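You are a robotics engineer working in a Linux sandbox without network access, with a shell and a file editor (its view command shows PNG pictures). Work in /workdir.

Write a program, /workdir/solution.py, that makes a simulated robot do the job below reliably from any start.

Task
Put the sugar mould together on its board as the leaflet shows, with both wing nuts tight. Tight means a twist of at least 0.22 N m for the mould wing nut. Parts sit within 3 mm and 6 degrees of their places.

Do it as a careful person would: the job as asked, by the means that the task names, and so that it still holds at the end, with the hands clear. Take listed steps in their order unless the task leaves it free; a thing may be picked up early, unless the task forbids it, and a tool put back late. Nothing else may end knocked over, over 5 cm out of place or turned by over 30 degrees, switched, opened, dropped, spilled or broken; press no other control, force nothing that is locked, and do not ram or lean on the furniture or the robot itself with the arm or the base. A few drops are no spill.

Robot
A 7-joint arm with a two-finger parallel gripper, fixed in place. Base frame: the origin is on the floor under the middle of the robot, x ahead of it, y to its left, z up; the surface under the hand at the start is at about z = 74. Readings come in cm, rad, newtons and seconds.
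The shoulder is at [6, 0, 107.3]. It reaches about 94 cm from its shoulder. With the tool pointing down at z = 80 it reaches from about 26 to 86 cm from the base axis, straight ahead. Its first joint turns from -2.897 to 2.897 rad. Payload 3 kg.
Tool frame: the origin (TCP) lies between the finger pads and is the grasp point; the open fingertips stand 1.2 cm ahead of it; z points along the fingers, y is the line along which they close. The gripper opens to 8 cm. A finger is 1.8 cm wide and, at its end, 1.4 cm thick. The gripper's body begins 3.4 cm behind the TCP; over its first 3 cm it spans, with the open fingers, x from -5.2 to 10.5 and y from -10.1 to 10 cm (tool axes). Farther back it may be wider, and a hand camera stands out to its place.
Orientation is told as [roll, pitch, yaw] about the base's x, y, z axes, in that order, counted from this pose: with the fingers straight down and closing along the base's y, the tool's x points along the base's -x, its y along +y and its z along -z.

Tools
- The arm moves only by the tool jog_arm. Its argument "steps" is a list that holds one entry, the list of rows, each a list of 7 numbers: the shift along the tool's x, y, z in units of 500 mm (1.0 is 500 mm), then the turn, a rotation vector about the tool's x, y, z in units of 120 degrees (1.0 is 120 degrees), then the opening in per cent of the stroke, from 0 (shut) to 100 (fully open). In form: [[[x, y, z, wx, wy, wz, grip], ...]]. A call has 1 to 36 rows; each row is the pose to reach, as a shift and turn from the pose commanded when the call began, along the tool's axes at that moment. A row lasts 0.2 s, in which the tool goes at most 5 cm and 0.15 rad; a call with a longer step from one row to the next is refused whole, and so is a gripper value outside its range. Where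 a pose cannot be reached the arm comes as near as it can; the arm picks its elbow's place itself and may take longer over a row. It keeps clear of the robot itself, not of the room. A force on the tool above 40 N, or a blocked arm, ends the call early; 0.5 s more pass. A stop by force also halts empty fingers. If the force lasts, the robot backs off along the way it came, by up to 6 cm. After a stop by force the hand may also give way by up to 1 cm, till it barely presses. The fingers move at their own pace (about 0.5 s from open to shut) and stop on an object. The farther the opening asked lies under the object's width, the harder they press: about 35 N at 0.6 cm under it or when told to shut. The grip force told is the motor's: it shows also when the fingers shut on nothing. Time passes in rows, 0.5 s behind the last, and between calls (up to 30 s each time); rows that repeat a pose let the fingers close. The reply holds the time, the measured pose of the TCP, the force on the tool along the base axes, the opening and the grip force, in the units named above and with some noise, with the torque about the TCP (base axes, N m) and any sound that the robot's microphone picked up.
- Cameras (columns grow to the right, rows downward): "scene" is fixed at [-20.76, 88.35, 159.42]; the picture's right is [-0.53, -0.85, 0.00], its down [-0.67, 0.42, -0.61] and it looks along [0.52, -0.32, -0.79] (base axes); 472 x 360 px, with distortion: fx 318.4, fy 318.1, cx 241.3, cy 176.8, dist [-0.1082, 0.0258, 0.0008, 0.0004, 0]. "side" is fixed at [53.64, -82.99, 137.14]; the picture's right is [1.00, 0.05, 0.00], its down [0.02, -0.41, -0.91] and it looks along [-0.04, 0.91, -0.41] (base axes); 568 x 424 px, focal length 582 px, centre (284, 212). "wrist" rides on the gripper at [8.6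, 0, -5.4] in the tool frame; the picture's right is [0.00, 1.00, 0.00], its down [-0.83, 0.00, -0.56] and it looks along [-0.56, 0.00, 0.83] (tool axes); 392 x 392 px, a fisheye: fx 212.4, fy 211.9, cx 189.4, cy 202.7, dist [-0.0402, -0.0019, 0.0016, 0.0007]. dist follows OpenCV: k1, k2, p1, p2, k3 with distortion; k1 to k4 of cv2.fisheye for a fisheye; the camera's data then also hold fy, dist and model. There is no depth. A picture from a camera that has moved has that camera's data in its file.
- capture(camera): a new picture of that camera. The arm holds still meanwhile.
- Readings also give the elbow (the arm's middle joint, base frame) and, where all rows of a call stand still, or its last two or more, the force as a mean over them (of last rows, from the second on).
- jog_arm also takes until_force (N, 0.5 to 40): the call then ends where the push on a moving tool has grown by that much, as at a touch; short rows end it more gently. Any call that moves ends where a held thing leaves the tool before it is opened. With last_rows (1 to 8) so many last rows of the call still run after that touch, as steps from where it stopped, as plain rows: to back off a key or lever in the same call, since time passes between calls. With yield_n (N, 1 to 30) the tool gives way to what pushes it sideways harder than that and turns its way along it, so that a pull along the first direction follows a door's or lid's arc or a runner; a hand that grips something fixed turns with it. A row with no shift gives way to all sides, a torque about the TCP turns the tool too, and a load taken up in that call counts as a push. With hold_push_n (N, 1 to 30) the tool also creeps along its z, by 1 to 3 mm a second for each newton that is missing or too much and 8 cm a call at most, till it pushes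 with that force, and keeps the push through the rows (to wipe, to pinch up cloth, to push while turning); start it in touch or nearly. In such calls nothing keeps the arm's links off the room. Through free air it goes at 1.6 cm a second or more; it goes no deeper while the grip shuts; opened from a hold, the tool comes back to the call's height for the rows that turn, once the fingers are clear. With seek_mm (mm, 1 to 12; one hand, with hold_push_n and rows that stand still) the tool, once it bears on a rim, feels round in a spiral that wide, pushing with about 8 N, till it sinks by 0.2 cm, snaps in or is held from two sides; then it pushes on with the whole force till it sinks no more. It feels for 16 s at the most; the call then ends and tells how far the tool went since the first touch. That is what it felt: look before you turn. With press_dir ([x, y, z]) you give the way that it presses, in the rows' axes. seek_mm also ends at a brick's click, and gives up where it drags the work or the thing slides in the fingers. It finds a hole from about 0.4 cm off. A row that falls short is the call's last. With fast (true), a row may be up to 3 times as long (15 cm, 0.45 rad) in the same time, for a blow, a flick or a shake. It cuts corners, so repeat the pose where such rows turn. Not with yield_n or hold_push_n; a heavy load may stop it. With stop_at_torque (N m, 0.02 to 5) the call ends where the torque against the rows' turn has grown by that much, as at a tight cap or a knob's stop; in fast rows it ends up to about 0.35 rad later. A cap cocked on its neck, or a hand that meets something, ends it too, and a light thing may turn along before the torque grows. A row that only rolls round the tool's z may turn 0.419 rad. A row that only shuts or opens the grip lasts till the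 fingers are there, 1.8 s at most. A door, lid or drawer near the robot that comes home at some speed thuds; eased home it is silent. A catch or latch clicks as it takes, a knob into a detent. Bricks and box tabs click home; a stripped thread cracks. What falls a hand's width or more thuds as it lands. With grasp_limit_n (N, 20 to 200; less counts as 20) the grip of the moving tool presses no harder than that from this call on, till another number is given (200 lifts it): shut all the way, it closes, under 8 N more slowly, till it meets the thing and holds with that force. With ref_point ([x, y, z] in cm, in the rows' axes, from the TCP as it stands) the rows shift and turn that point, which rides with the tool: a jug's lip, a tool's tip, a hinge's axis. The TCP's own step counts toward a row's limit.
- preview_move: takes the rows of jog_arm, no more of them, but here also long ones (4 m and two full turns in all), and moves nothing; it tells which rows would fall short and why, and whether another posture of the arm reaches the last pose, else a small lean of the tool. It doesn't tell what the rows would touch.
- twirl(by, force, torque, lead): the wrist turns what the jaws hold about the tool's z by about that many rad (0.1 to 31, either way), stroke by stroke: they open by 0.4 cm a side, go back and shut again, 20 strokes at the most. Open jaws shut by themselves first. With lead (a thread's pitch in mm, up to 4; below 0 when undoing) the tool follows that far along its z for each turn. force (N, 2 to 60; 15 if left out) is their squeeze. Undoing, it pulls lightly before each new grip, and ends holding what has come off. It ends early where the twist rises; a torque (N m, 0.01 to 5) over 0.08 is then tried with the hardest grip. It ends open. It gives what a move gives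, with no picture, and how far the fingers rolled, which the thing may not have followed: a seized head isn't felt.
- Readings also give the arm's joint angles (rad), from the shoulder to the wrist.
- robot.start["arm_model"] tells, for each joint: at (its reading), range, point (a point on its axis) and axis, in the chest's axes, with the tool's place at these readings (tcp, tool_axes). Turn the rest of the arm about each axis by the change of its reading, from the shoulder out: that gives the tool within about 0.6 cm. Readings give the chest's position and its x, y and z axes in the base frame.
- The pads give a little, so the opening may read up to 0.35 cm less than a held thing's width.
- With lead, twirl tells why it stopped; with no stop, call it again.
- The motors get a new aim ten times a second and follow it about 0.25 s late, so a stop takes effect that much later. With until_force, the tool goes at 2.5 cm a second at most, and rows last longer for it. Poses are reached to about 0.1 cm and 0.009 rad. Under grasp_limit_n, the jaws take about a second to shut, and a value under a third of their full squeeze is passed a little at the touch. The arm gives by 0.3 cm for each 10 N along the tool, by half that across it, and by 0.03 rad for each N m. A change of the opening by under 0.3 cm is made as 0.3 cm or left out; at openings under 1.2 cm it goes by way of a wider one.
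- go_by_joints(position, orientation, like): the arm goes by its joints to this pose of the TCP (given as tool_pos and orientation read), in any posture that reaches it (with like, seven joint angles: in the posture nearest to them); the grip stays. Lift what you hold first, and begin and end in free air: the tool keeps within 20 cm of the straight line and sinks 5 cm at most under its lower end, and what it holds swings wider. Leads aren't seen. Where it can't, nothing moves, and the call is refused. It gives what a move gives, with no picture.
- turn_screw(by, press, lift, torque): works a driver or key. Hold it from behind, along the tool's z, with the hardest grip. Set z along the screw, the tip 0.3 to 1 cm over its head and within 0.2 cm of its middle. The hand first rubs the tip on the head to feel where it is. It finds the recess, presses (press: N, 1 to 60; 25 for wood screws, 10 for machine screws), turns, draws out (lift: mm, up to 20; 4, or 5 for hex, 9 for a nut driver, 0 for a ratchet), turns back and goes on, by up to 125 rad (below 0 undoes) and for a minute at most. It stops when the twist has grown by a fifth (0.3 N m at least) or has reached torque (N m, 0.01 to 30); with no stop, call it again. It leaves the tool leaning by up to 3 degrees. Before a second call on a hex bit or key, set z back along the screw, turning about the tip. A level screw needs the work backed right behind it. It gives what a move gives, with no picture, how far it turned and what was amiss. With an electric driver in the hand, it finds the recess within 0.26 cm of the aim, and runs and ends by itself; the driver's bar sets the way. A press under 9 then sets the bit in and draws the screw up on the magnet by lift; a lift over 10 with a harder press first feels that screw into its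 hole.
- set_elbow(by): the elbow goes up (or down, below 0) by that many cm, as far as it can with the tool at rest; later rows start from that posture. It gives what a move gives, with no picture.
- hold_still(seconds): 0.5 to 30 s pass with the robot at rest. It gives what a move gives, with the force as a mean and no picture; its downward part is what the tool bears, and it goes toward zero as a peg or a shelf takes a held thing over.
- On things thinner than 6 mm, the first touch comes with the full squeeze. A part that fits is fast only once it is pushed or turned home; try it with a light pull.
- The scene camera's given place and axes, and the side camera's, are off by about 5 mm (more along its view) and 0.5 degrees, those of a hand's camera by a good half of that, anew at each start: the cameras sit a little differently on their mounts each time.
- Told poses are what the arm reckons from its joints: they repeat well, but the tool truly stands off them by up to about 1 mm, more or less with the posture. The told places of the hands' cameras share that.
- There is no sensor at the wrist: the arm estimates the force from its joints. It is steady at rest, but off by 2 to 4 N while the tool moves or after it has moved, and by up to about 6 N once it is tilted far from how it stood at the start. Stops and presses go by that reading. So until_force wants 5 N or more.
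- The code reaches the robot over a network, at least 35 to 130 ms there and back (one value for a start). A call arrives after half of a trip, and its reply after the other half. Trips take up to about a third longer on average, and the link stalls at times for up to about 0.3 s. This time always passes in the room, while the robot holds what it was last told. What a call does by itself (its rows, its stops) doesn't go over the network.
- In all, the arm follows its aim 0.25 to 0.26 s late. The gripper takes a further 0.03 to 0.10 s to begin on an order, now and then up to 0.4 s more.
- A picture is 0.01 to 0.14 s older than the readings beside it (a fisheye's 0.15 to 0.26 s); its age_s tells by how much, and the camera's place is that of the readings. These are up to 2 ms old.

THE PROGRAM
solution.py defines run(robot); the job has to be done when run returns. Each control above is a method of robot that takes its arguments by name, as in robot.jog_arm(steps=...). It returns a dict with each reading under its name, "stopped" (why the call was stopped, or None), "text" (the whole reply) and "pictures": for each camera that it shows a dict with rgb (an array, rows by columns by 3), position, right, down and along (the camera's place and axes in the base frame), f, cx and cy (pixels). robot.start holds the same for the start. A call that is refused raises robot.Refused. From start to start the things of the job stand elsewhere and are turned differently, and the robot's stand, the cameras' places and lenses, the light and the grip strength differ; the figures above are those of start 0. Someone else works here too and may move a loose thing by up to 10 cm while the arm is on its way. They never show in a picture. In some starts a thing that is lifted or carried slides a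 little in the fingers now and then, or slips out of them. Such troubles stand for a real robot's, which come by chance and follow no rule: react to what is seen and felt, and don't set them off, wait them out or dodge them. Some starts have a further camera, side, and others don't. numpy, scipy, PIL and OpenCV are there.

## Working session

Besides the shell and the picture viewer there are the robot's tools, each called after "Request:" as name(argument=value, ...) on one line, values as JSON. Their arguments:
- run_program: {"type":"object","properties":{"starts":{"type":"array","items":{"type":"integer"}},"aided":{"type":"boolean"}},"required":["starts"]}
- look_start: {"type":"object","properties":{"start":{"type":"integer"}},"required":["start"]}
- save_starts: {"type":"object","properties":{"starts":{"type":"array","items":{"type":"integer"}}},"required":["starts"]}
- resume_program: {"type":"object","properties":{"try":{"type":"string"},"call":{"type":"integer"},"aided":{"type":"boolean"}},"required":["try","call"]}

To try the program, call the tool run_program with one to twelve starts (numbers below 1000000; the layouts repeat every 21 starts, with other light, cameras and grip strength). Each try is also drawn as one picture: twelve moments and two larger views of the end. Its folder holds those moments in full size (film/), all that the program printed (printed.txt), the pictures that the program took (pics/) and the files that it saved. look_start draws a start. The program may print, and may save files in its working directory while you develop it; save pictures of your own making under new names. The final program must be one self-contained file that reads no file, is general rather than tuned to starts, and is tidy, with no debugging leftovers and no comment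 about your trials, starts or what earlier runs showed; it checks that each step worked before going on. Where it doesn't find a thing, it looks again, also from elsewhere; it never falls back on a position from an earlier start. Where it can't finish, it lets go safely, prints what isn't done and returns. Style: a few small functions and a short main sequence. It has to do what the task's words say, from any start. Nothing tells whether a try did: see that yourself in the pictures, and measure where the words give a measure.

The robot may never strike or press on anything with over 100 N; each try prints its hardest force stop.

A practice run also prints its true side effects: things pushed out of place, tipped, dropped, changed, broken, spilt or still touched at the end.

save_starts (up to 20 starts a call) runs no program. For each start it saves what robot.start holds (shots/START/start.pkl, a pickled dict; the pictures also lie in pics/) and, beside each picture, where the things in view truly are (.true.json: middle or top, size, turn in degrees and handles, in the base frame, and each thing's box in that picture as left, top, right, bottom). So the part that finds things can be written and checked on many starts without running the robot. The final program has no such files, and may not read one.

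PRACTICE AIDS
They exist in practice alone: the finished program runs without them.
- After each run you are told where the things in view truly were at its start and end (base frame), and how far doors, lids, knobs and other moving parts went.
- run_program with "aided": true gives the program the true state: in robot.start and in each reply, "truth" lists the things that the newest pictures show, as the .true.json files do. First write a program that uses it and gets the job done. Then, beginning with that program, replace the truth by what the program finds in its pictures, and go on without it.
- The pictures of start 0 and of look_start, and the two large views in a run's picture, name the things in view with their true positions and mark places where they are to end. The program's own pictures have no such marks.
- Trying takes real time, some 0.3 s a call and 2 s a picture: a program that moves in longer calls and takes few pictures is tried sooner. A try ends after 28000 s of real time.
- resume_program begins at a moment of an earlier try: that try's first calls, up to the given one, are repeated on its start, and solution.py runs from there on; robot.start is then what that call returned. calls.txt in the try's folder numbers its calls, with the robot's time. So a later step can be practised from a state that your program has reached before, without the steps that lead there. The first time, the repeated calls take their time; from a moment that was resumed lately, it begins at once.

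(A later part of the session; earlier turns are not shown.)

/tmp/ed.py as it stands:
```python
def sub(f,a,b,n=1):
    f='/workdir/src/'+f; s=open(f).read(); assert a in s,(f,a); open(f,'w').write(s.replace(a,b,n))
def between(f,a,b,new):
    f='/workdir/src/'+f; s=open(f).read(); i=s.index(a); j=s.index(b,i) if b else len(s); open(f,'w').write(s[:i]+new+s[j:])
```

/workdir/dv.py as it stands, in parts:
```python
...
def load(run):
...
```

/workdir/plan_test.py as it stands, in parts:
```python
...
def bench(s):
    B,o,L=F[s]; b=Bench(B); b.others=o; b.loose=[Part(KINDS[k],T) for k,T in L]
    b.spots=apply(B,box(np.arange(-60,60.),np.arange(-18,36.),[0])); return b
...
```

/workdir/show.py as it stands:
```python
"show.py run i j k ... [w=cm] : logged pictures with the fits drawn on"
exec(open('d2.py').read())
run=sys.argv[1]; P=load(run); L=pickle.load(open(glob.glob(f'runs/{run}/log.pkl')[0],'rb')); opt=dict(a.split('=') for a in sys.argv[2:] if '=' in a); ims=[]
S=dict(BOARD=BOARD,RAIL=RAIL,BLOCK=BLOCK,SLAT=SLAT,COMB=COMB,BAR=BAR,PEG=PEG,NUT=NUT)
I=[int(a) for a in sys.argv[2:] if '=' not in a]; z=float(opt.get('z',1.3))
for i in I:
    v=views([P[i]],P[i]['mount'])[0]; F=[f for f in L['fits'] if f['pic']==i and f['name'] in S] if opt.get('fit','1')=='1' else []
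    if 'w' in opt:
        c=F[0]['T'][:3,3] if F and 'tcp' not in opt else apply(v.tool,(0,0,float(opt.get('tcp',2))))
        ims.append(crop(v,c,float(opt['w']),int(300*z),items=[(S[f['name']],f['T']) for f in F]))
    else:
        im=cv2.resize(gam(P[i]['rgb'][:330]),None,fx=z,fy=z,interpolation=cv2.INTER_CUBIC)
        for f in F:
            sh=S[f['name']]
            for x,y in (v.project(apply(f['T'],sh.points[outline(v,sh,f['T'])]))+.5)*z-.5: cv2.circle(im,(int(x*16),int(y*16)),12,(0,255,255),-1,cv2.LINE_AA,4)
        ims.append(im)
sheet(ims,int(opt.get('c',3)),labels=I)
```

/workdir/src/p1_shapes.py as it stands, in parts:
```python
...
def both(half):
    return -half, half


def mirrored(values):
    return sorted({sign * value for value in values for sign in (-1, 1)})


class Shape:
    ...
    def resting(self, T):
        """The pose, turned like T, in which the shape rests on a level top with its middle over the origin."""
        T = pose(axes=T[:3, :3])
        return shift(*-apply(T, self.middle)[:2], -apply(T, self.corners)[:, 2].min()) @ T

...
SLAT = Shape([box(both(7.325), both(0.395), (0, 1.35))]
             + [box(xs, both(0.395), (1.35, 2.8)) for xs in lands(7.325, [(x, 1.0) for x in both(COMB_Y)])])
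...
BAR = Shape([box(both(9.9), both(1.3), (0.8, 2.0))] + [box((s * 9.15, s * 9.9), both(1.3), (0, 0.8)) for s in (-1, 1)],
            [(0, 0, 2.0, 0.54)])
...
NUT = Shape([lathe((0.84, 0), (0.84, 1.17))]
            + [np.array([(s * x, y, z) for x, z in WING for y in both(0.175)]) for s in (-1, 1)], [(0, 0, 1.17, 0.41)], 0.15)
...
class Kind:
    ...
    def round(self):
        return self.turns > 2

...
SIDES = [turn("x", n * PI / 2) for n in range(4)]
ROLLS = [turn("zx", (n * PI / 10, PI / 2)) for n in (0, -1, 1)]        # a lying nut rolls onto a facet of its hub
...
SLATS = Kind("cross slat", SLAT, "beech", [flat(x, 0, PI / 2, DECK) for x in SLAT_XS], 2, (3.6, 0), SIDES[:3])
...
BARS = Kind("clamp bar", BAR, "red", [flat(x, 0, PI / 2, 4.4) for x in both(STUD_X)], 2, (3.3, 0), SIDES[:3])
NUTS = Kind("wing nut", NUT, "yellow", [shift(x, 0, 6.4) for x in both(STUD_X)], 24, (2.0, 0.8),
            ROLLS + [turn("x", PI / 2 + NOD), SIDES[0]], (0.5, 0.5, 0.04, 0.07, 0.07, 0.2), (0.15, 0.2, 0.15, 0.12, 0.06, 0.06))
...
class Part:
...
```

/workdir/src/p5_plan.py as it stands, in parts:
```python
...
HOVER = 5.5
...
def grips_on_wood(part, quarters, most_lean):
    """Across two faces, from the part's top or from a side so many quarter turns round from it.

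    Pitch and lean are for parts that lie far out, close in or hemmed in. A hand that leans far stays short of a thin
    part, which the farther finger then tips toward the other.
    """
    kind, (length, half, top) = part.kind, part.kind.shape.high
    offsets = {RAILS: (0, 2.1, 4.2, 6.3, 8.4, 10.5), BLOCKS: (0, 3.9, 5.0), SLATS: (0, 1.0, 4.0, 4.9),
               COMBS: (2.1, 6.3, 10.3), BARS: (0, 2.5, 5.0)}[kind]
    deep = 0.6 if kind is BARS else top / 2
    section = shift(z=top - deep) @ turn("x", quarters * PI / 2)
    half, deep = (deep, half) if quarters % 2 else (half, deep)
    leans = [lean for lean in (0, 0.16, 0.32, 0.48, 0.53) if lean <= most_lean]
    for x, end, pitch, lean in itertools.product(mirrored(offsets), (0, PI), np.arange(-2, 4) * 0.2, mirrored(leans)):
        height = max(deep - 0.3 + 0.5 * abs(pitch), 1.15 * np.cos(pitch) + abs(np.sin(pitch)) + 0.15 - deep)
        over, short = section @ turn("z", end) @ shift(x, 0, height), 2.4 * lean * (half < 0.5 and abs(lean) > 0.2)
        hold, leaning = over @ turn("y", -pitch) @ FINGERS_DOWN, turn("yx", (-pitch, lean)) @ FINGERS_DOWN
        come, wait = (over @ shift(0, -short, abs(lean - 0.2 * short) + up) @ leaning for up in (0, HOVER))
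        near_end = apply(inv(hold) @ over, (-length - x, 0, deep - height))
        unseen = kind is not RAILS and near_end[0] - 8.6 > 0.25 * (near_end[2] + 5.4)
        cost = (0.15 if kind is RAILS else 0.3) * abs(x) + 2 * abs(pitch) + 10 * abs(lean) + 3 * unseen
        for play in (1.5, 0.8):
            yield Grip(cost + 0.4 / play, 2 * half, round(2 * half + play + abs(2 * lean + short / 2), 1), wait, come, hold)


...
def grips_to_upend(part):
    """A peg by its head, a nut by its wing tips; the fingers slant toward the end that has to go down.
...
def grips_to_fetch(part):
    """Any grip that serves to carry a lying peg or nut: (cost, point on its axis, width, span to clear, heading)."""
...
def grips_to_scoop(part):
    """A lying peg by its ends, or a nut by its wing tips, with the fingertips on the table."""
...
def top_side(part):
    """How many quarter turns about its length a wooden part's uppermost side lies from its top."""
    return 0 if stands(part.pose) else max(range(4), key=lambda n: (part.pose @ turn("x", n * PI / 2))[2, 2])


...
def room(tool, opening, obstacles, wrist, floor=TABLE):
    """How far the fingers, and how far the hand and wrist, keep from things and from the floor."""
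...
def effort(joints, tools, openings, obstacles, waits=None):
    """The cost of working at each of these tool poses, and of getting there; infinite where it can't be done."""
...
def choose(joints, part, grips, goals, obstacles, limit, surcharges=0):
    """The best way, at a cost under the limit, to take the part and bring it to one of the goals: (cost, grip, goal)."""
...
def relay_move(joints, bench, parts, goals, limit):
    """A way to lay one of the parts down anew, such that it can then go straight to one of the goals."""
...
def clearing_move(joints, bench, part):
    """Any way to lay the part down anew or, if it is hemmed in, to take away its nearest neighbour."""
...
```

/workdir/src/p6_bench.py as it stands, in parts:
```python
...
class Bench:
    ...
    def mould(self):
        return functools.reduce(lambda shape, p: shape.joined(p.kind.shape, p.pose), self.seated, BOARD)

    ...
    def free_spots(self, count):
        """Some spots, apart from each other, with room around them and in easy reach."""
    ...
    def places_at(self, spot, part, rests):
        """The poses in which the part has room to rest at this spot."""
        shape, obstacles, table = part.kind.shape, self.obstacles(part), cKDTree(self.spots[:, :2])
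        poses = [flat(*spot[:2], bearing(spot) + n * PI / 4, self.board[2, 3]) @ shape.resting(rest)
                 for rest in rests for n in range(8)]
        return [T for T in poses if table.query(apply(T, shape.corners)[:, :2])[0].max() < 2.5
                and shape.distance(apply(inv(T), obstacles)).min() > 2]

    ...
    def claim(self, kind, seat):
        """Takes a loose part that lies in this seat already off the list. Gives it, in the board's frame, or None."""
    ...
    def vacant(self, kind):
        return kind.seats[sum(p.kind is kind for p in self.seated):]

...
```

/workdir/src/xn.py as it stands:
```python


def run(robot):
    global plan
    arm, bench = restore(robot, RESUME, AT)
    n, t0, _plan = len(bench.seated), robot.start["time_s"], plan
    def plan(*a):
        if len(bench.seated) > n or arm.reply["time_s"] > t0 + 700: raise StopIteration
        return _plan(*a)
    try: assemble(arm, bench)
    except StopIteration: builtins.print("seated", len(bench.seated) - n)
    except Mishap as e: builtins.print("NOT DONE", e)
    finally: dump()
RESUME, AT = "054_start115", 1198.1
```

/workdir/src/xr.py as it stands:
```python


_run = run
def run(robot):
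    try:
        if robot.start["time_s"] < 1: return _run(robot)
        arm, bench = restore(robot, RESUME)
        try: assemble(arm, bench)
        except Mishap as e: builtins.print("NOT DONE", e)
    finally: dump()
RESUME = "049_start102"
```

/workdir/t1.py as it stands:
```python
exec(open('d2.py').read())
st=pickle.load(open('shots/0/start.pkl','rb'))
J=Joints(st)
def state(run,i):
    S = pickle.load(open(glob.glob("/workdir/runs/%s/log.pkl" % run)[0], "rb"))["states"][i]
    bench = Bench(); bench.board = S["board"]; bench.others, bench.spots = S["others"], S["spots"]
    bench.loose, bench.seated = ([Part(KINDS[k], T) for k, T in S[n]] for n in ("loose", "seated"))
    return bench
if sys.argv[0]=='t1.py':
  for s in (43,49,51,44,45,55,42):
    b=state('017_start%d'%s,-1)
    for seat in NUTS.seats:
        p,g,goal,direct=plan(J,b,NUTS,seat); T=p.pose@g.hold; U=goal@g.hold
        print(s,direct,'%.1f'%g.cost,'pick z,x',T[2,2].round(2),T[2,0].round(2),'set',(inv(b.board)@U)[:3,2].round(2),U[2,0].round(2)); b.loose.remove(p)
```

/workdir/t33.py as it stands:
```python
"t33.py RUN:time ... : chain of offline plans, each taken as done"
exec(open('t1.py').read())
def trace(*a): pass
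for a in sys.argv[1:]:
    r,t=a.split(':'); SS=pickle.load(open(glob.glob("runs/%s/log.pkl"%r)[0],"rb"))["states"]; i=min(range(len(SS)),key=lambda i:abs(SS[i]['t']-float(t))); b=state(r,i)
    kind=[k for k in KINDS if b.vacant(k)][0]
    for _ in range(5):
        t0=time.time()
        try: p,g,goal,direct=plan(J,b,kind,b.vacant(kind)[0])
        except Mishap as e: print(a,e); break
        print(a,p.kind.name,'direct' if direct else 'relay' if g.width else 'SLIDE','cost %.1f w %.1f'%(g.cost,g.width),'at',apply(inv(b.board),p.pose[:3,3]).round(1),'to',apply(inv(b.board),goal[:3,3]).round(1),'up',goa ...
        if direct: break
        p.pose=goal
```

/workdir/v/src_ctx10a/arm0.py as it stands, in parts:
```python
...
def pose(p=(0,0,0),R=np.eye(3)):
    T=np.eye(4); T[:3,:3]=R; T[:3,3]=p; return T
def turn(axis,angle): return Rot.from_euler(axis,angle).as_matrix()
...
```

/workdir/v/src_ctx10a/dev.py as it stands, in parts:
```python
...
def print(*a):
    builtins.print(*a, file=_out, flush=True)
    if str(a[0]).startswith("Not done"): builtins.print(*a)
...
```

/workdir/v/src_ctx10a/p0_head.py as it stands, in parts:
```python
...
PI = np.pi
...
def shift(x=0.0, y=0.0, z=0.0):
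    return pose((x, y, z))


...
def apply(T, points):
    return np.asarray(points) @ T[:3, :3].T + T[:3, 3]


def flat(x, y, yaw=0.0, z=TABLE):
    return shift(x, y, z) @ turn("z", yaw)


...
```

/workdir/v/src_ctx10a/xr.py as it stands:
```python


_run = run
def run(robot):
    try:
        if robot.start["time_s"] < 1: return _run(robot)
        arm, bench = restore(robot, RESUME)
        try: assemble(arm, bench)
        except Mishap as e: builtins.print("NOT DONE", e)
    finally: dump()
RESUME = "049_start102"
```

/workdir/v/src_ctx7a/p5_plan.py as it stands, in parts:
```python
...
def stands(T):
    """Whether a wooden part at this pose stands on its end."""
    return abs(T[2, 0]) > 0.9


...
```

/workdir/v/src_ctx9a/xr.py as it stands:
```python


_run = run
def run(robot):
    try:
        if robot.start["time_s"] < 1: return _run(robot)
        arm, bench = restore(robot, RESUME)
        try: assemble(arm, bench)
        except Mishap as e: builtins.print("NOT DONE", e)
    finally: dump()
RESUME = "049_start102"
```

```bash
cd /workdir; grep -v "#" runs/060_start115/log.txt | cut -c1-200 | head -50
```

```text
cross slat cost 0.9 t 1198.3 SLIDE w 0 0 [9.2  1.25 1.87] [-0.   -0.95  0.3 ] call 0
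    !! t=1243.9 stopped in row 9: the force on the tool changed by as much as was aske [] [0.3, 0.0, 4.5] 0.0
    slid 0.00 [0.1, -1.4, 0.6] [15.01  1.5   0.21] [14.89  1.45  0.05]
    stock cross slat [20.98 11.04  0.36] up [ 0.  1. -0.]
cross slat cost 1.0 t 1313.5 RELAY w 2.8 4.3 [-1.    1.08  1.4 ] [ 0.2  -0.98  0.  ] call 64
    !! t=1360.4 stopped in row 21: the force on the tool changed by as much as was ask [] [-1.4, 0.8, 1.1] 4.28
    reached [ 0.04 -0.02 -0.11] [-1.4, 0.8, 1.1]
    down -0.05 [ 0.05  0.    0.02  1.14 -0.49 -0.05]
cross slat cost 7.1 t 1389.5 RELAY w 0.79 4.0 [1.  0.  2.8] [ 0.56  0.   -0.83] call 91
    reached [ 0.08  0.   -0.04] [0.1, 1.6, 1.5]
    !! t=1441.0 None ['out of reach, approached as far as the arm can: row 1 (row 1: the arm is stretched; short by 0.3 cm and 0.0 rad)'] [1.0, 1.2, 1.8] 0.68
    !! t=1444.5 None ['out of reach, approached as far as the arm can: row 1 (row 1: the arm is stretched; short by 0.3 cm and 0.0 rad)'] [0.1, 0.0, 0.4] 0.68
    !! t=1446.5 None ['out of reach, approached as far as the arm can: row 1 (row 1: the arm is stretched; short by 0.3 cm and 0.0 rad)'] [0.2, -0.2, 0.6] 0.68
    !! t=1449.5 None ['out of reach, approached as far as the arm can: row 1 (row 1: the arm is stretched; short by 0.3 cm and 0.0 rad)'] [0.2, 0.4, 1.0] 0.68
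    !! t=1451.9 None ['out of reach, approached as far as the arm can: row 1 (row 1: the arm is stretched; short by 0.5 cm and 0.0 rad)'] [-0.1, 0.1, 0.2] 1.6
cross slat cost 0.3 t 1451.9 direct w 0.79 2.3 [0.  0.  2.5] [ 0.  0. -1.] call 116
    reached [0.04 0.02 0.02] [0.0, -0.1, 1.1]
    !! t=1480.3 stopped in row 7: the force on the tool changed by as much as was aske [] [0.1, 1.0, 1.2] 0.75
    down 2.21 [-0.12  0.03  2.21 -5.03  0.66 -0.81]
    !! t=1497.5 None ['the tool went since the first touch: [-0.1, 0.19, -0.06]'] [-3.9, -5.0, 8.7] 0.75
    felt 2.21 [  0.16  -0.16   2.21  14.82 -52.35   0.12]
    !! t=1514.5 None ['the tool went since the first touch: [-0.26, -0.19, -0.04]'] [2.9, 0.4, 7.2] 0.75
    felt 2.13 [  0.39   0.01   2.13   5.98 -45.56  51.54]
    !! t=1531.4 None ['the tool went since the first touch: [-0.08, 0.31, -0.02]'] [-3.0, -1.9, 7.4] 0.75
    felt 2.15 [  0.49  -0.32   2.15   6.66 -51.33  26.48]
MISHAP the cross slat would not go in 1532.9 [65.77 -1.21 82.11] 0.75 call 140
    stock cross slat [26.17  4.04  1.37] up [0.   0.01 1.  ]
cross slat cost 1.5 t 1606.3 direct w 0.79 2.3 [-4.   0.   2.5] [ 0.  0. -1.] call 207
    reached [-0.02 -0.09  0.05] [0.4, -0.3, 0.6]
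    !! t=1676.1 stopped in row 5: the force on the tool changed by as much as was aske [] [0.9, 0.1, 1.3] 0.75
    down 2.41 [-0.04 -0.03  2.41  0.56  0.53  2.25]
    !! t=1693.3 None ['the tool went since the first touch: [0.29, 0.12, -0.09]'] [-3.5, 3.5, 5.5] 0.75
    felt 2.31 [ 0.25  0.07  2.31  2.12 -1.21 -2.77]
    !! t=1710.2 None ['the tool went since the first touch: [-0.09, 0.25, -0.07]'] [-4.8, -3.8, 8.7] 0.75
    felt 2.24 [ 0.16  0.29  2.24  1.3  -0.82 -8.89]
    !! t=1727.1 None ['the tool went since the first touch: [0.12, 0.24, -0.08]'] [-6.5, -5.9, 8.7] 0.78
    felt 2.26 [  0.12   0.43   2.26  -1.97   2.48 -30.73]
MISHAP the cross slat would not go in 1728.7 [62.95 -0.94 81.86] 0.78 call 240
    stock cross slat [26.07  3.5   1.38] up [-0.   -0.01  1.  ]
cross slat cost 1.5 t 1805.4 direct w 0.79 2.3 [ 4.  -0.   2.5] [ 0.  0. -1.] call 304
    reached [ 0.1  -0.03 -0.03] [1.3, -0.8, 0.6]
    !! t=1872.7 stopped in row 6: the force on the tool changed by as much as was aske [] [0.1, -0.6, 1.2] 0.75
    down 2.30 [-0.02  0.01  2.3   1.83  8.7  -4.82]
    !! t=1889.8 None ['the tool went since the first touch: [-0.04, 0.32, -0.06]'] [-3.9, -1.9, 8.8] 0.75
    felt 2.29 [  0.26  -0.26   2.29   0.1  -13.07 -19.61]
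    !! t=1906.8 None ['the tool went since the first touch: [0.15, 0.24, -0.16]'] [-4.5, -4.6, 7.9] 0.82
    felt 2.19 [ -0.03  -0.45   2.19   0.15 -12.9  -34.49]
    !! t=1923.7 None ['the tool went since the first touch: [-0.15, 0.26, -0.16]'] [-2.7, -6.8, 9.7] 0.85
    felt 2.19 [  0.08  -0.61   2.19  -3.73 -14.71 -54.98]
MISHAP the cross slat would not go in 1925.2 [62.49 -0.66 81.6 ] 0.85 call 334
```

```bash
cd /workdir; grep -n "" runs/060_start115/log.txt | sed -n 5,60p | cut -c1-130 | grep -v "!!" | head -50; python - <<'E'
import pickle
P=pickle.load(open('/workdir/runs/060_start115/pics.pkl','rb'))
for i,p in enumerate(P[:32]): print(i,p['t'],p['tool'][:3,3].round(1),p['tool'][:3,2].round(2),p['width'])
E
```

```text
5:    #0 approach SLAT 0.36 [-0.11 -0.02  0.03] [0 2 0]
6:    #0 approach SLAT 0.34 [-0.05 -0.04  0.05] [0 9 0]
7:    #0 approach SLAT 0.49 [-0.27 -0.02  0.05] [0 2 0]
8:    #0 approach SLAT 0.35 [ 0.26 -0.05  0.08] [ 1 -7  0]
9:    #0 approach SLAT 0.50 [ 0.22 -0.05  0.09] [0 3 0]
10:    #0 approach SLAT 0.26 [-0.22 -0.03  0.07] [ 1 -8  1]
11:    #0 approach SLAT 0.41 [ 0.03 -0.02  0.05] [ 0 -3  0]
12:    #0 approach SLAT 0.19 [ 0.07 -0.02  0.08] [  0 -11   1]
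13:    #0 approach SLAT 0.48 [-0.21 -0.01  0.  ] [ 0 -8  0]
14:    #0 approach SLAT 0.19 [ 0.23 -0.03  0.11] [  0 -16   1]
16:    slid 0.00 [0.1, -1.4, 0.6] [15.01  1.5   0.21] [14.89  1.45  0.05]
17:    stock cross slat [20.98 11.04  0.36] up [ 0.  1. -0.]
18:cross slat cost 1.0 t 1313.5 RELAY w 2.8 4.3 [-1.    1.08  1.4 ] [ 0.2  -0.98  0.  ] call 64
19:    #14 approach SLAT 0.83 [-0.03  0.02  0.02] [0 3 0]
21:    reached [ 0.04 -0.02 -0.11] [-1.4, 0.8, 1.1]
22:    #15 take SLAT 0.79 [ 0.05 -0.01 -0.01] [1 2 1]
23:    #16 check_hold SLAT 0.69 [ 0.09 -0.03 -0.  ] [3 5 4]
24:    #16 check_hold SLAT 0.70 [-0.01 -0.02 -0.  ] [0 0 2]
25:    #16 locate_mould MOULD 0.77 [-0.01 -0.02  0.  ] [0 0 1]
26:    #17 check_hold SLAT 0.74 [ 0.1  -0.02 -0.  ] [3 4 3]
27:    #17 check_hold SLAT 0.62 [ 0.05 -0.    0.  ] [0 1 0]
28:    #17 locate_mould MOULD 0.65 [ 0.01 -0.02 -0.03] [0 1 2]
29:    down -0.05 [ 0.05  0.    0.02  1.14 -0.49 -0.05]
30:cross slat cost 7.1 t 1389.5 RELAY w 0.79 4.0 [1.  0.  2.8] [ 0.56  0.   -0.83] call 91
31:    #18 approach SLAT 0.56 [ 0.04  0.1  -0.04] [ 4  4 -4]
32:    #18 approach SLAT 0.25 [-0.01 -0.06  0.02] [-8 -3  9]
33:    #18 approach SLAT 0.28 [-0.    0.11 -0.03] [11  7  9]
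34:    reached [ 0.08  0.   -0.04] [0.1, 1.6, 1.5]
35:    #19 take SLAT 0.18 [-0.    0.01  0.  ] [ 0  0 -1]
36:    #20 check_hold SLAT 0.46 [0.27 0.02 0.02] [ 2 37 -3]
37:    #20 check_hold SLAT 0.36 [0.05 0.04 0.  ] [ 0 -2 -7]
38:    #20 check_hold SLAT 0.22 [-0.02  0.01 -0.05] [  0 -11  -2]
39:    #20 check_hold SLAT 0.23 [-0.02 -0.07 -0.1 ] [7 6 4]
40:    #20 check_hold SLAT 0.31 [ 0.27 -0.06 -0.  ] [6 4 8]
41:    #20 check_hold SLAT 0.14 [ 0.01  0.01 -0.  ] [ 0  0 -2]
47:cross slat cost 0.3 t 1451.9 direct w 0.79 2.3 [0.  0.  2.5] [ 0.  0. -1.] call 116
48:    #21 approach SLAT 0.78 [-0.13 -0.02  0.04] [ 0  0 -1]
49:    reached [0.04 0.02 0.02] [0.0, -0.1, 1.1]
50:    #22 take SLAT 0.66 [-0.  0.  0.] [0 0 0]
51:    #23 check_hold SLAT 0.83 [-0.41 -0.01 -0.03] [-5 -6 -1]
52:    #23 check_hold SLAT 0.64 [-0.01  0.    0.  ] [0 0 0]
53:    #23 locate_mould MOULD 0.55 [ 0.09 -0.   -0.03] [1 2 6]
54:    #24 check_hold SLAT 0.79 [ 0.01  0.   -0.01] [-1 -4 -1]
55:    #24 check_hold SLAT 0.79 [ 0.  0. -0.] [-1  0 -1]
56:    #24 locate_mould MOULD 0.49 [ 0.09  0.02 -0.02] [1 2 7]
58:    down 2.21 [-0.12  0.03  2.21 -5.03  0.66 -0.81]
60:    #25 check_hold SLAT 0.84 [0.1  0.03 0.04] [ 12 -50  -7]
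0 1236.6 [ 53.7 -16.1  81.2] [-0.03  0.29 -0.96] 0.0
1 1263.6 [80.8 -7.4 91.4] [-0.15 -0.   -0.99] 7.99
2 1266.8 [ 80.2 -14.2  91.4] [-0.15 -0.   -0.99] 7.99
3 1270.1 [ 77.9 -22.4  91.4] [-0.15 -0.   -0.99] 7.99
4 1276.1 [ 70.9  38.2 102.6] [ 0. -0. -1.] 7.99
5 1279.6 [ 78.1  24.3 102.5] [ 0. -0. -1.] 7.99
6 1283.1 [ 82.3   6.1 102.5] [-0.01 -0.   -1.  ] 7.99
7 1286.7 [ 81.3 -13.5 102.6] [ 0.  0. -1.] 7.99
8 1290.1 [ 75.5 -30.3 102.7] [-0. -0. -1.] 7.99
9 1295.1 [ 63.3 -39.   97.6] [-0.26  0.   -0.96] 7.99
10 1300.5 [ 63.4 -15.9  97.7] [-0.26 -0.   -0.97] 7.99
11 1304.4 [63.4  7.  97.5] [-0.26 -0.   -0.97] 7.99
12 1309.6 [63.4 30.1 97.5] [-0.26  0.   -0.97] 7.99
13 1313.5 [59.8 49.2 97.5] [-0.26 -0.   -0.97] 7.99
14 1355.3 [ 78.4 -13.9  81. ] [-0.2  -0.02 -0.98] 4.28
15 1362.2 [ 78.5 -13.9  75.4] [-0.2  -0.02 -0.98] 2.75
16 1374.0 [60.6 -0.4 90.4] [-0.   -0.98 -0.2 ] 2.72
17 1381.5 [60.5 -0.4 88.4] [ 0.   -0.98 -0.2 ] 2.72
18 1420.1 [67.7 -0.2 82.8] [-0.71 -0.42 -0.56] 4.05
19 1426.5 [62.2  0.  82.6] [-0.72 -0.41 -0.56] 0.71
20 1437.8 [ 69.4 -18.7  79. ] [-0.55  0.16 -0.82] 0.68
21 1462.2 [ 70.4 -19.   82. ] [-0. -0. -1.] 2.28
22 1468.5 [ 70.6 -19.1  76.6] [-0. -0. -1.] 0.75
23 1475.2 [66.5 -1.4 84.6] [-0.   -0.01 -1.  ] 0.75
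24 1478.1 [66.1 -1.5 82.6] [ 0.01 -0.   -1.  ] 0.75
25 1497.5 [66.  -1.3 81.1] [ 0.   -0.01 -1.  ] 0.75
26 1514.5 [65.8 -1.5 81. ] [ 0.01  0.   -1.  ] 0.75
27 1531.4 [65.7 -1.2 81. ] [ 0. -0. -1.] 0.75
28 1532.9 [65.8 -1.2 82.1] [ 0.  0. -1.] 0.75
29 1539.6 [ 70.2 -18.9  78.6] [ 0.06 -0.01 -1.  ] 0.75
30 1557.3 [68.8  6.8 91.4] [-0.15  0.   -0.99] 7.99
31 1561.2 [76.7 -1.2 91.4] [-0.15 -0.01 -0.99] 7.99
```

```bash
cd /workdir; python show.py 060_start115 17 18 19 20 23 24 c=3 z=1.15; ls runs/060_start115/film | head -20; cat runs/060_start115/calls.txt | sed -n '858,890p' | cut -c1-120
```

```text
00_1198s.png
01_1262s.png
02_1345s.png
03_1418s.png
04_1498s.png
05_1576s.png
06_1576s.png
07_1661s.png
08_1749s.png
09_1841s.png
10_1939s.png
11_2007s.png
858 1385.5 s jog_arm
859 1387.1 s jog_arm
860 1389.5 s jog_arm
861 1415.3 s jog_arm
862 1418.1 s go_by_joints
863 1420.1 s jog_arm
864 1420.2 s capture
865 1424.9 s jog_arm
866 1426.5 s jog_arm
867 1426.6 s capture
868 1429.0 s jog_arm
869 1430.3 s jog_arm
870 1433.0 s go_by_joints
871 1435.8 s go_by_joints
872 1437.8 s jog_arm
873 1437.9 s capture
874 1440.2 s jog_arm
875 1441.0 s jog_arm
876 1442.1 s jog_arm
877 1443.7 s jog_arm
878 1444.5 s jog_arm
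879 1445.7 s jog_arm
880 1446.5 s jog_arm
881 1447.6 s jog_arm
882 1448.7 s jog_arm
883 1449.5 s jog_arm
884 1451.1 s jog_arm
885 1451.9 s jog_arm
886 1454.8 s jog_arm
887 1457.8 s go_by_joints
888 1460.6 s go_by_joints
889 1462.2 s jog_arm
890 1462.2 s capture
```

View /workdir/v/a.jpg

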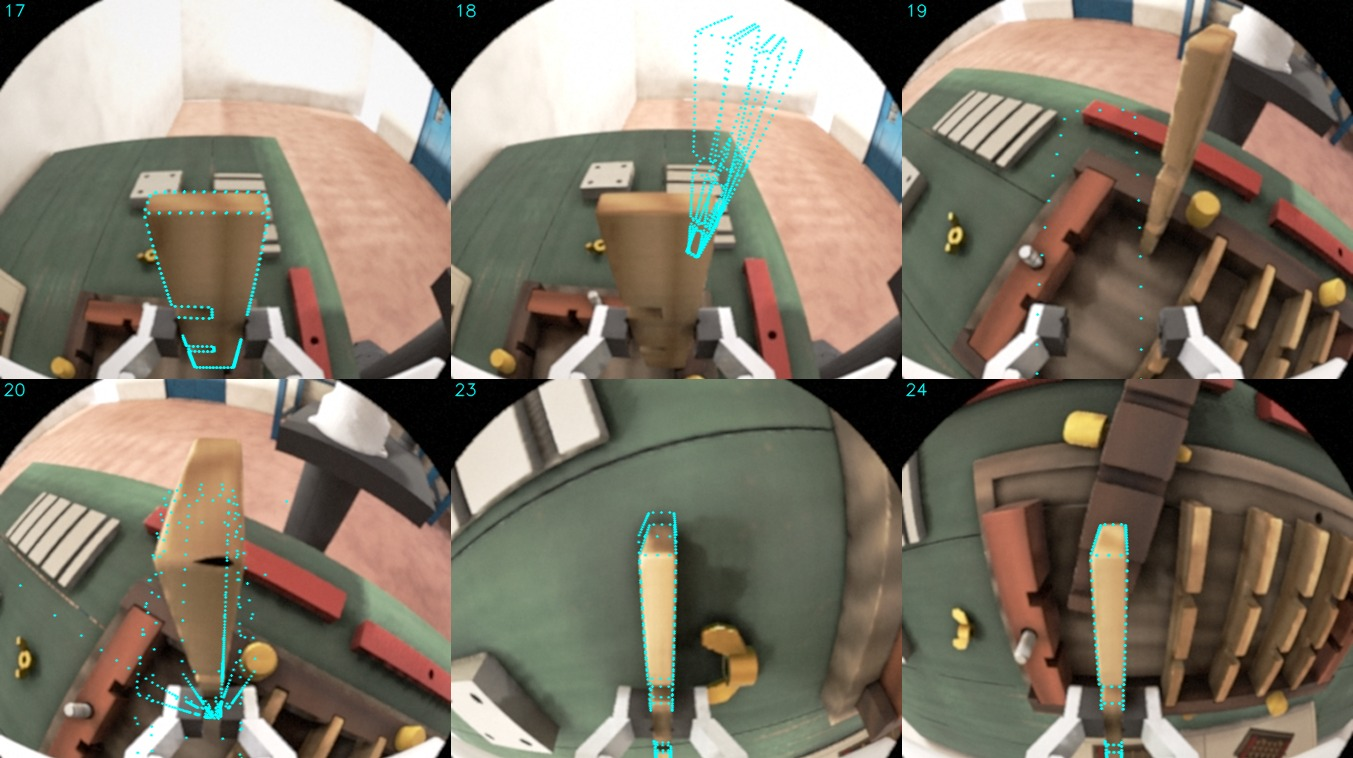

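```bash
cd /workdir; python - <<'E'
exec(open('/workdir/ed.py').read())
between('p6_bench.py','    def places(self, part):','    def claim(','''    def places(self, part):
        """Sets of poses in which the part can be laid down anew, as it lies or, from its end, upright.

        A nut goes on a clamp bar: on the table it would roll till one wing tip is out of reach.
        """
        kind, bars = part.kind, [self.board @ p.pose for p in self.seated if p.kind is BARS]
        if kind is NUTS and bars:
            rests = [NUT.resting(roll @ turn("z", PI * (part.pose[2, 1] < 0))) for roll in ROLLS[1:]]
            return [[bar @ flat(x, 0, yaw, BAR.high[2]) @ rest
                     for bar, x, yaw, rest in itertools.product(bars, both(4.9), both(PI / 2), rests)]]
        rest = turn("z", -np.arctan2(part.pose[1, 2], part.pose[0, 2])) @ part.pose if kind.round else SIDES[-top_side(part)]
        return [self.places_at(spot, part, [rest]) for spot in self.free_spots(4)]

    def end_places(self, part):
        """Sets of poses in which a wooden part can stand on its end. A thin one needs the notch of an empty seat."""
        kind = part.kind
        if not kind.thin:
            return [self.places_at(spot, part, [turn("y", a) for a in both(PI / 2)]) for spot in self.free_spots(4)]
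        rests = [kind.shape.resting(turn("yz", a)) for a in itertools.product(both(PI / 2), (0, PI))]
        return [[self.board @ seat @ shift(x) @ rest for x in both(kind.shape.high[0] - 1.4) for rest in rests]
                for seat in self.vacant(kind)]

''')
between('p5_plan.py','def top_side(','def room(','''def top_side(part):
    """How many quarter turns about its length a wooden part has fallen over."""
    if part.kind.round or stands(part.pose):
        return 0
    return max(range(4), key=lambda n: (part.pose @ turn("x", n * PI / 2))[2, 2])


def grips_to_fit(part):
    """The grips with which the part can go straight into the mould."""
    if part.kind.round:
        return grips_to_upend(part)
    return [] if top_side(part) else grips_on_wood(part, 0, 0.2 if part.kind.thin else 0.5)


def grips_to_move(part):
    """The grips with which the part can be carried. One that stands in a notch would jam if it were twisted."""
    if part.kind.round:
        return [*grips_to_fetch(part), *grips_to_scoop(part)]
    return grips_to_fit(part) if stands(part.pose) else grips_on_wood(part, top_side(part), 0.6)


''')
between('p5_plan.py','def relay_move(','def clearing_move(','''def relay_move(joints, bench, parts, goals, limit):
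    """A way to lay one of the parts down anew, such that it can then go straight to one of the goals.

    A wooden part that has fallen over is stood on its end; from there it may need a further stop on the table.
    """
    for part in parts:
        obstacles, fallen = bench.obstacles(part), bool(top_side(part))
        stops = [T for spot in bench.free_spots(4 * fallen) for T in bench.places_at(spot, part, SIDES[:1])]
        for places in bench.end_places(part) if fallen else bench.places(part):
            onward = [choose(joints, p, grips_to_fit(p), goals + stops, obstacles, 5 + 3 * fallen,
                             [0] * len(goals) + [2] * len(stops)) for p in (Part(part.kind, T) for T in places)]
            surcharges = [cost - 1.5 if grip else np.inf for cost, grip, _ in onward]
            _, grip, goal = choose(joints, part, grips_to_move(part), places, obstacles, limit, surcharges)
            if grip:
                return part, grip, goal


''')
E
(timeout 550 python t33.py 059_start115:1310.1 > v/a0.txt 2>&1 & timeout 550 python t33.py 059_start115:1865.7 > v/a1.txt 2>&1; wait); cat v/a0.txt v/a1.txt
```

```text
059_start115:1310.1 cross slat relay cost 1.0 w 2.8 at [22.3 11.1  0.4] to [-27.4  -7.7   0.4] up [0. 1. 0.] r 63 19s
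059_start115:1310.1 cross slat relay cost 1.0 w 2.8 at [-27.4  -7.7   0.4] to [25.6 16.4  0.4] up [0. 1. 0.] r 79 19s
059_start115:1310.1 cross slat relay cost 1.0 w 2.8 at [25.6 16.4  0.4] to [-27.4  -7.7   0.4] up [0. 1. 0.] r 63 19s
059_start115:1310.1 cross slat relay cost 1.0 w 2.8 at [-27.4  -7.7   0.4] to [25.6 16.4  0.4] up [0. 1. 0.] r 79 21s
059_start115:1310.1 cross slat relay cost 1.0 w 2.8 at [25.6 16.4  0.4] to [-27.4  -7.7   0.4] up [0. 1. 0.] r 63 19s
059_start115:1865.7 cross slat relay cost 1.0 w 2.8 at [29.1 14.4  0.3] to [-24.6  -8.3   0.4] up [0. 1. 0.] r 61 19s
059_start115:1865.7 cross slat relay cost 1.0 w 2.8 at [-24.6  -8.3   0.4] to [28.4 15.6  0.4] up [0. 1. 0.] r 79 20s
059_start115:1865.7 cross slat relay cost 1.0 w 2.8 at [28.4 15.6  0.4] to [-24.6  -8.3   0.4] up [0. 1. 0.] r 61 19s
059_start115:1865.7 cross slat relay cost 1.0 w 2.8 at [-24.6  -8.3   0.4] to [28.4 15.6  0.4] up [0. 1. 0.] r 79 21s
059_start115:1865.7 cross slat relay cost 1.0 w 2.8 at [28.4 15.6  0.4] to [-24.6  -8.3   0.4] up [0. 1. 0.] r 61 18s
```

```bash
cd /workdir; cat > t34.py <<'E'
exec(open('t1.py').read())
def trace(*a): pass
SS=pickle.load(open("runs/059_start115/log.pkl","rb"))["states"]; i=min(range(len(SS)),key=lambda i:abs(SS[i]['t']-1310.1)); b=state('059_start115',i)
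part=[p for p in b.loose if p.kind is SLATS][0]; obs=b.obstacles(part); seat=b.vacant(SLATS)[0]
goals=[b.board@seat@turn('z',a) for a in (0,PI)]; stops=[T for spot in b.free_spots(4) for T in b.places_at(spot,part,SIDES[:1])]
print(len(stops),[apply(inv(b.board),s).round(0) for s in b.free_spots(4)])
for T in b.end_places(part)[0]:
    p=Part(SLATS,T); L=inv(b.board)@T
    c0=choose(J,part,grips_to_move(part),[T],obs,16)[0]
    G=list(grips_to_fit(p)); e=effort(J,T@[g.come for g in G],[g.opening for g in G],obs,T@[g.wait for g in G]); e2=effort(J,T@[g.come for g in G],[g.opening for g in G],obs)
    print('y %.1f'%apply(L,SLAT.middle)[1],'top toward',L[:3,2].round(0),'place %.1f'%c0,'takeable',np.isfinite(e).sum(),np.isfinite(e2).sum(),'direct %.1f'%choose(J,p,G,goals,obs,16)[0],'stop %.1f'%choose(J,p,G,stops,obs,16)[0])
E
timeout 500 python t34.py
```

```text
20 [array([-26.,  -8.,   0.]), array([ 53., -11.,  -0.]), array([33., 20.,  0.]), array([-26.,   8.,  -0.])]
y -5.9 top toward [-0. -1.  0.] place 16.0 takeable 0 0 direct 16.0 stop 16.0
y -5.9 top toward [0. 1. 0.] place 16.0 takeable 0 44 direct 16.0 stop 16.0
y -5.9 top toward [0. 1. 0.] place 3.5 takeable 0 44 direct 16.0 stop 16.0
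y -5.9 top toward [-0. -1.  0.] place 3.5 takeable 0 0 direct 16.0 stop 16.0
y 5.9 top toward [-0. -1.  0.] place 16.0 takeable 2 4 direct 13.7 stop 12.8
y 5.9 top toward [0. 1. 0.] place 16.0 takeable 0 0 direct 16.0 stop 16.0
y 5.9 top toward [0. 1. 0.] place 3.5 takeable 0 0 direct 16.0 stop 16.0
y 5.9 top toward [-0. -1.  0.] place 3.5 takeable 2 4 direct 13.7 stop 12.8
```

```bash
cd /workdir; python - <<'E'
exec(open('/workdir/ed.py').read())
sub('p5_plan.py','''    for x, end, pitch, lean in itertools.product(mirrored(offsets), (0, PI), np.arange(-2, 4) * 0.2, mirrored(leans)):
''','''    pitches = np.arange(-2, 5 if stands(part.pose) else 4) * 0.2
    for x, end, pitch, lean in itertools.product(mirrored(offsets), (0, PI), pitches, mirrored(leans)):
''')
sub('p5_plan.py','''        come, wait = (over @ shift(0, -short, abs(lean - 0.2 * short) + up) @ leaning for up in (0, HOVER))
''','''        come, above = (over @ shift(0, -short, abs(lean - 0.2 * short) + up) @ leaning for up in (0, HOVER))
        wait = come @ shift(z=-HOVER) if stands(part.pose) else above
''')
E
(timeout 550 python t33.py 059_start115:1310.1 > v/a0.txt 2>&1 & timeout 550 python t34.py > v/a1.txt 2>&1; wait); cat v/a0.txt v/a1.txt
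```

```text
059_start115:1310.1 cross slat relay cost 1.0 w 2.8 at [22.3 11.1  0.4] to [ 8.4 -7.3  9.7] up [-1. -0. -0.] r 53 42s
059_start115:1310.1 cross slat direct cost 2.2 w 0.8 at [ 8.4 -7.3  9.7] to [ 8.4 -0.   2.4] up [0. 0. 1.] r 60 3s
20 [array([-26.,  -8.,   0.]), array([ 53., -11.,  -0.]), array([33., 20.,  0.]), array([-26.,   8.,  -0.])]
y -5.9 top toward [-0. -1.  0.] place 16.0 takeable 0 0 direct 16.0 stop 16.0
y -5.9 top toward [0. 1. 0.] place 16.0 takeable 30 74 direct 5.4 stop 16.0
y -5.9 top toward [0. 1. 0.] place 3.5 takeable 30 74 direct 5.4 stop 16.0
y -5.9 top toward [-0. -1.  0.] place 3.5 takeable 0 0 direct 16.0 stop 16.0
y 5.9 top toward [-0. -1.  0.] place 16.0 takeable 18 18 direct 6.8 stop 8.7
y 5.9 top toward [0. 1. 0.] place 16.0 takeable 0 0 direct 16.0 stop 16.0
y 5.9 top toward [0. 1. 0.] place 3.5 takeable 0 0 direct 16.0 stop 16.0
y 5.9 top toward [-0. -1.  0.] place 3.5 takeable 18 18 direct 6.8 stop 8.7
```

```bash
cd /workdir; python - <<'E'
exec(open('/workdir/ed.py').read())
between('p5_plan.py','def relay_move(','            surcharges = [cost','''def relay_move(joints, bench, parts, goals, limit):
    """A way to lay one of the parts down anew, or stand a fallen one on its end, so that it can go on to a goal."""
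    for part in parts:
        obstacles, fallen = bench.obstacles(part), top_side(part)
        for places in bench.end_places(part) if fallen else bench.places(part):
            laid = [Part(part.kind, T) for T in places]
            onward = [choose(joints, p, grips_to_fit(p), goals, obstacles, 9 if fallen else 5) for p in laid]
''')
E
sh mk.sh src/dev.py src/xn.py
```

```text
(no output)
```

Request:
resume_program(try="054_start115", call=769)

```text
start 115: the program ran to its end; ended at 1533 s after 178 calls; force stops 0; side effects: none; picture: runs/061_start115/film.png
truly, at the start (base frame, cm): side rail middle [65.2, 31.7, 75.6], turned -1.0 degrees; end block middle [81.9, -14.4, 75.4], turned -100.0 degrees; long comb middle [64.0, 47.2, 75.8], turned -1.0 degrees; red clamp bar middle [50.9, 17.9, 75.0], turned 1.0 degrees; side rail middle [61.6, 36.1, 75.6], turned 1.0 degrees; end block middle [82.4, -41.9, 75.4], turned -142.0 degrees; long comb middle [61.5, 54.7, 75.4], turned 175.0 degrees; red clamp bar middle [50.0, -4.5, 75.0], turned 0.0 degrees; cross slat middle [56.2, -19.5, 75.8], turned -90.0 degrees; cross slat middle [56.2, -23.5, 75.8], turned -90.0 degrees; cross slat middle [63.2, -46.0, 75.4], turned 63.0 degrees; cross slat middle [56.2, -31.5, 75.8], turned -90.0 degrees; cross slat middle [91.6, -22.8, 75.4], turned -96.0 degrees; yellow locking peg middle [45.6, -17.7, 74.7], turned -133.0 degrees; yellow locking peg middle [54.5, -12.5, 74.7], turned 27.0 degrees; yellow locking peg middle [45.7, -32.9, 74.7], turned 175.0 degrees
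truly, at the end (base frame, cm): side rail middle [58.6, 7.0, 77.6], turned -90.0 degrees; end block middle [66.5, 20.4, 77.8], turned -90.0 degrees; long comb middle [64.0, 47.2, 75.8], turned -1.0 degrees; red clamp bar middle [50.9, 17.9, 75.0], turned 1.0 degrees; side rail middle [74.5, 7.0, 77.6], turned 90.0 degrees; end block middle [66.5, -6.4, 77.8], turned 90.0 degrees; long comb middle [61.5, 54.7, 75.4], turned 175.0 degrees; red clamp bar middle [50.0, -4.5, 75.0], turned 0.0 degrees; cross slat middle [66.4, 7.0, 77.8], turned -90.0 degrees; cross slat middle [66.4, 11.2, 77.8], turned -90.0 degrees; cross slat middle [66.4, 15.4, 77.8], turned 90.0 degrees; cross slat middle [66.6, -1.5, 77.8], turned -90.0 degrees; cross slat middle [66.5, 2.8, 77.8], turned 90.0 degrees; yellow locking peg middle [74.5, 13.3, 77.9], turned -132.0 degrees; yellow locking peg middle [74.5, 0.7, 77.9], turned 61.0 degrees; yellow locking peg middle [58.6, 0.7, 77.9], turned -60.0 degrees
seated 1
```

```bash
cd /workdir; grep -v "#" runs/061_start115/log.txt | cut -c1-200 | head -40
```

```text
cross slat cost 0.9 t 1198.3 SLIDE w 0 0 [9.2  1.25 1.87] [-0.   -0.95  0.3 ] call 0
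    !! t=1244.1 stopped in row 11: the force on the tool changed by as much as was ask [] [0.9, -1.3, 1.7] 0.0
    slid 0.00 [-0.8, -1.8, 0.6] [14.93  1.6   0.07] [14.92  1.49  0.04]
    stock cross slat [20.79 10.93  0.39] up [ 0.  1. -0.]
cross slat cost 1.0 t 1315.5 RELAY w 2.8 4.3 [-1.    1.08  1.4 ] [ 0.2  -0.98  0.  ] call 64
    reached [ 0.03 -0.06 -0.11] [-3.5, 0.1, 8.1]
    down -0.08 [ 0.08  0.05  0.05  1.48 -2.58 -3.63]
cross slat cost 2.2 t 1389.2 direct w 0.79 2.3 [-1.   0.   2.9] [ 0.72  0.   -0.7 ] call 90
    reached [ 0.05 -0.02  0.02] [0.0, -0.1, 1.7]
    down -0.00 [-0.05  0.04 -0.   -3.01 -1.26 -3.96]
    !! t=1430.9 None ['out of reach, approached as far as the arm can: row 4 (row 4: the arm is stretched; short by 0.6 cm and 0.0 rad)'] [-0.9, -0.9, -0.6] 1.63
    seat [ 0.  0.  0.  0.  0. -0.] 0.00 0.00 0.00
MISHAP the cross slat does not sit in its place 1430.9 [68.92 -1.39 80.63] 1.63 call 116
    !! t=1433.8 None ['out of reach, approached as far as the arm can: row 1 (row 1: the arm is stretched; short by 0.5 cm and 0.0 rad)'] [-1.3, -0.8, 0.2] 2.65
    stock cross slat [8.44 0.11 3.85] up [-0.01 -0.01  1.  ]
    seat [ 0.08 -0.01  0.01  1.33  0.69  0.3 ] 0.02 0.99 0.78
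```

```bash
cd /workdir; cp -r src v/src_ctx10b
sh mk.sh src/dev.py src/xr.py
```

```text
(no output)
```

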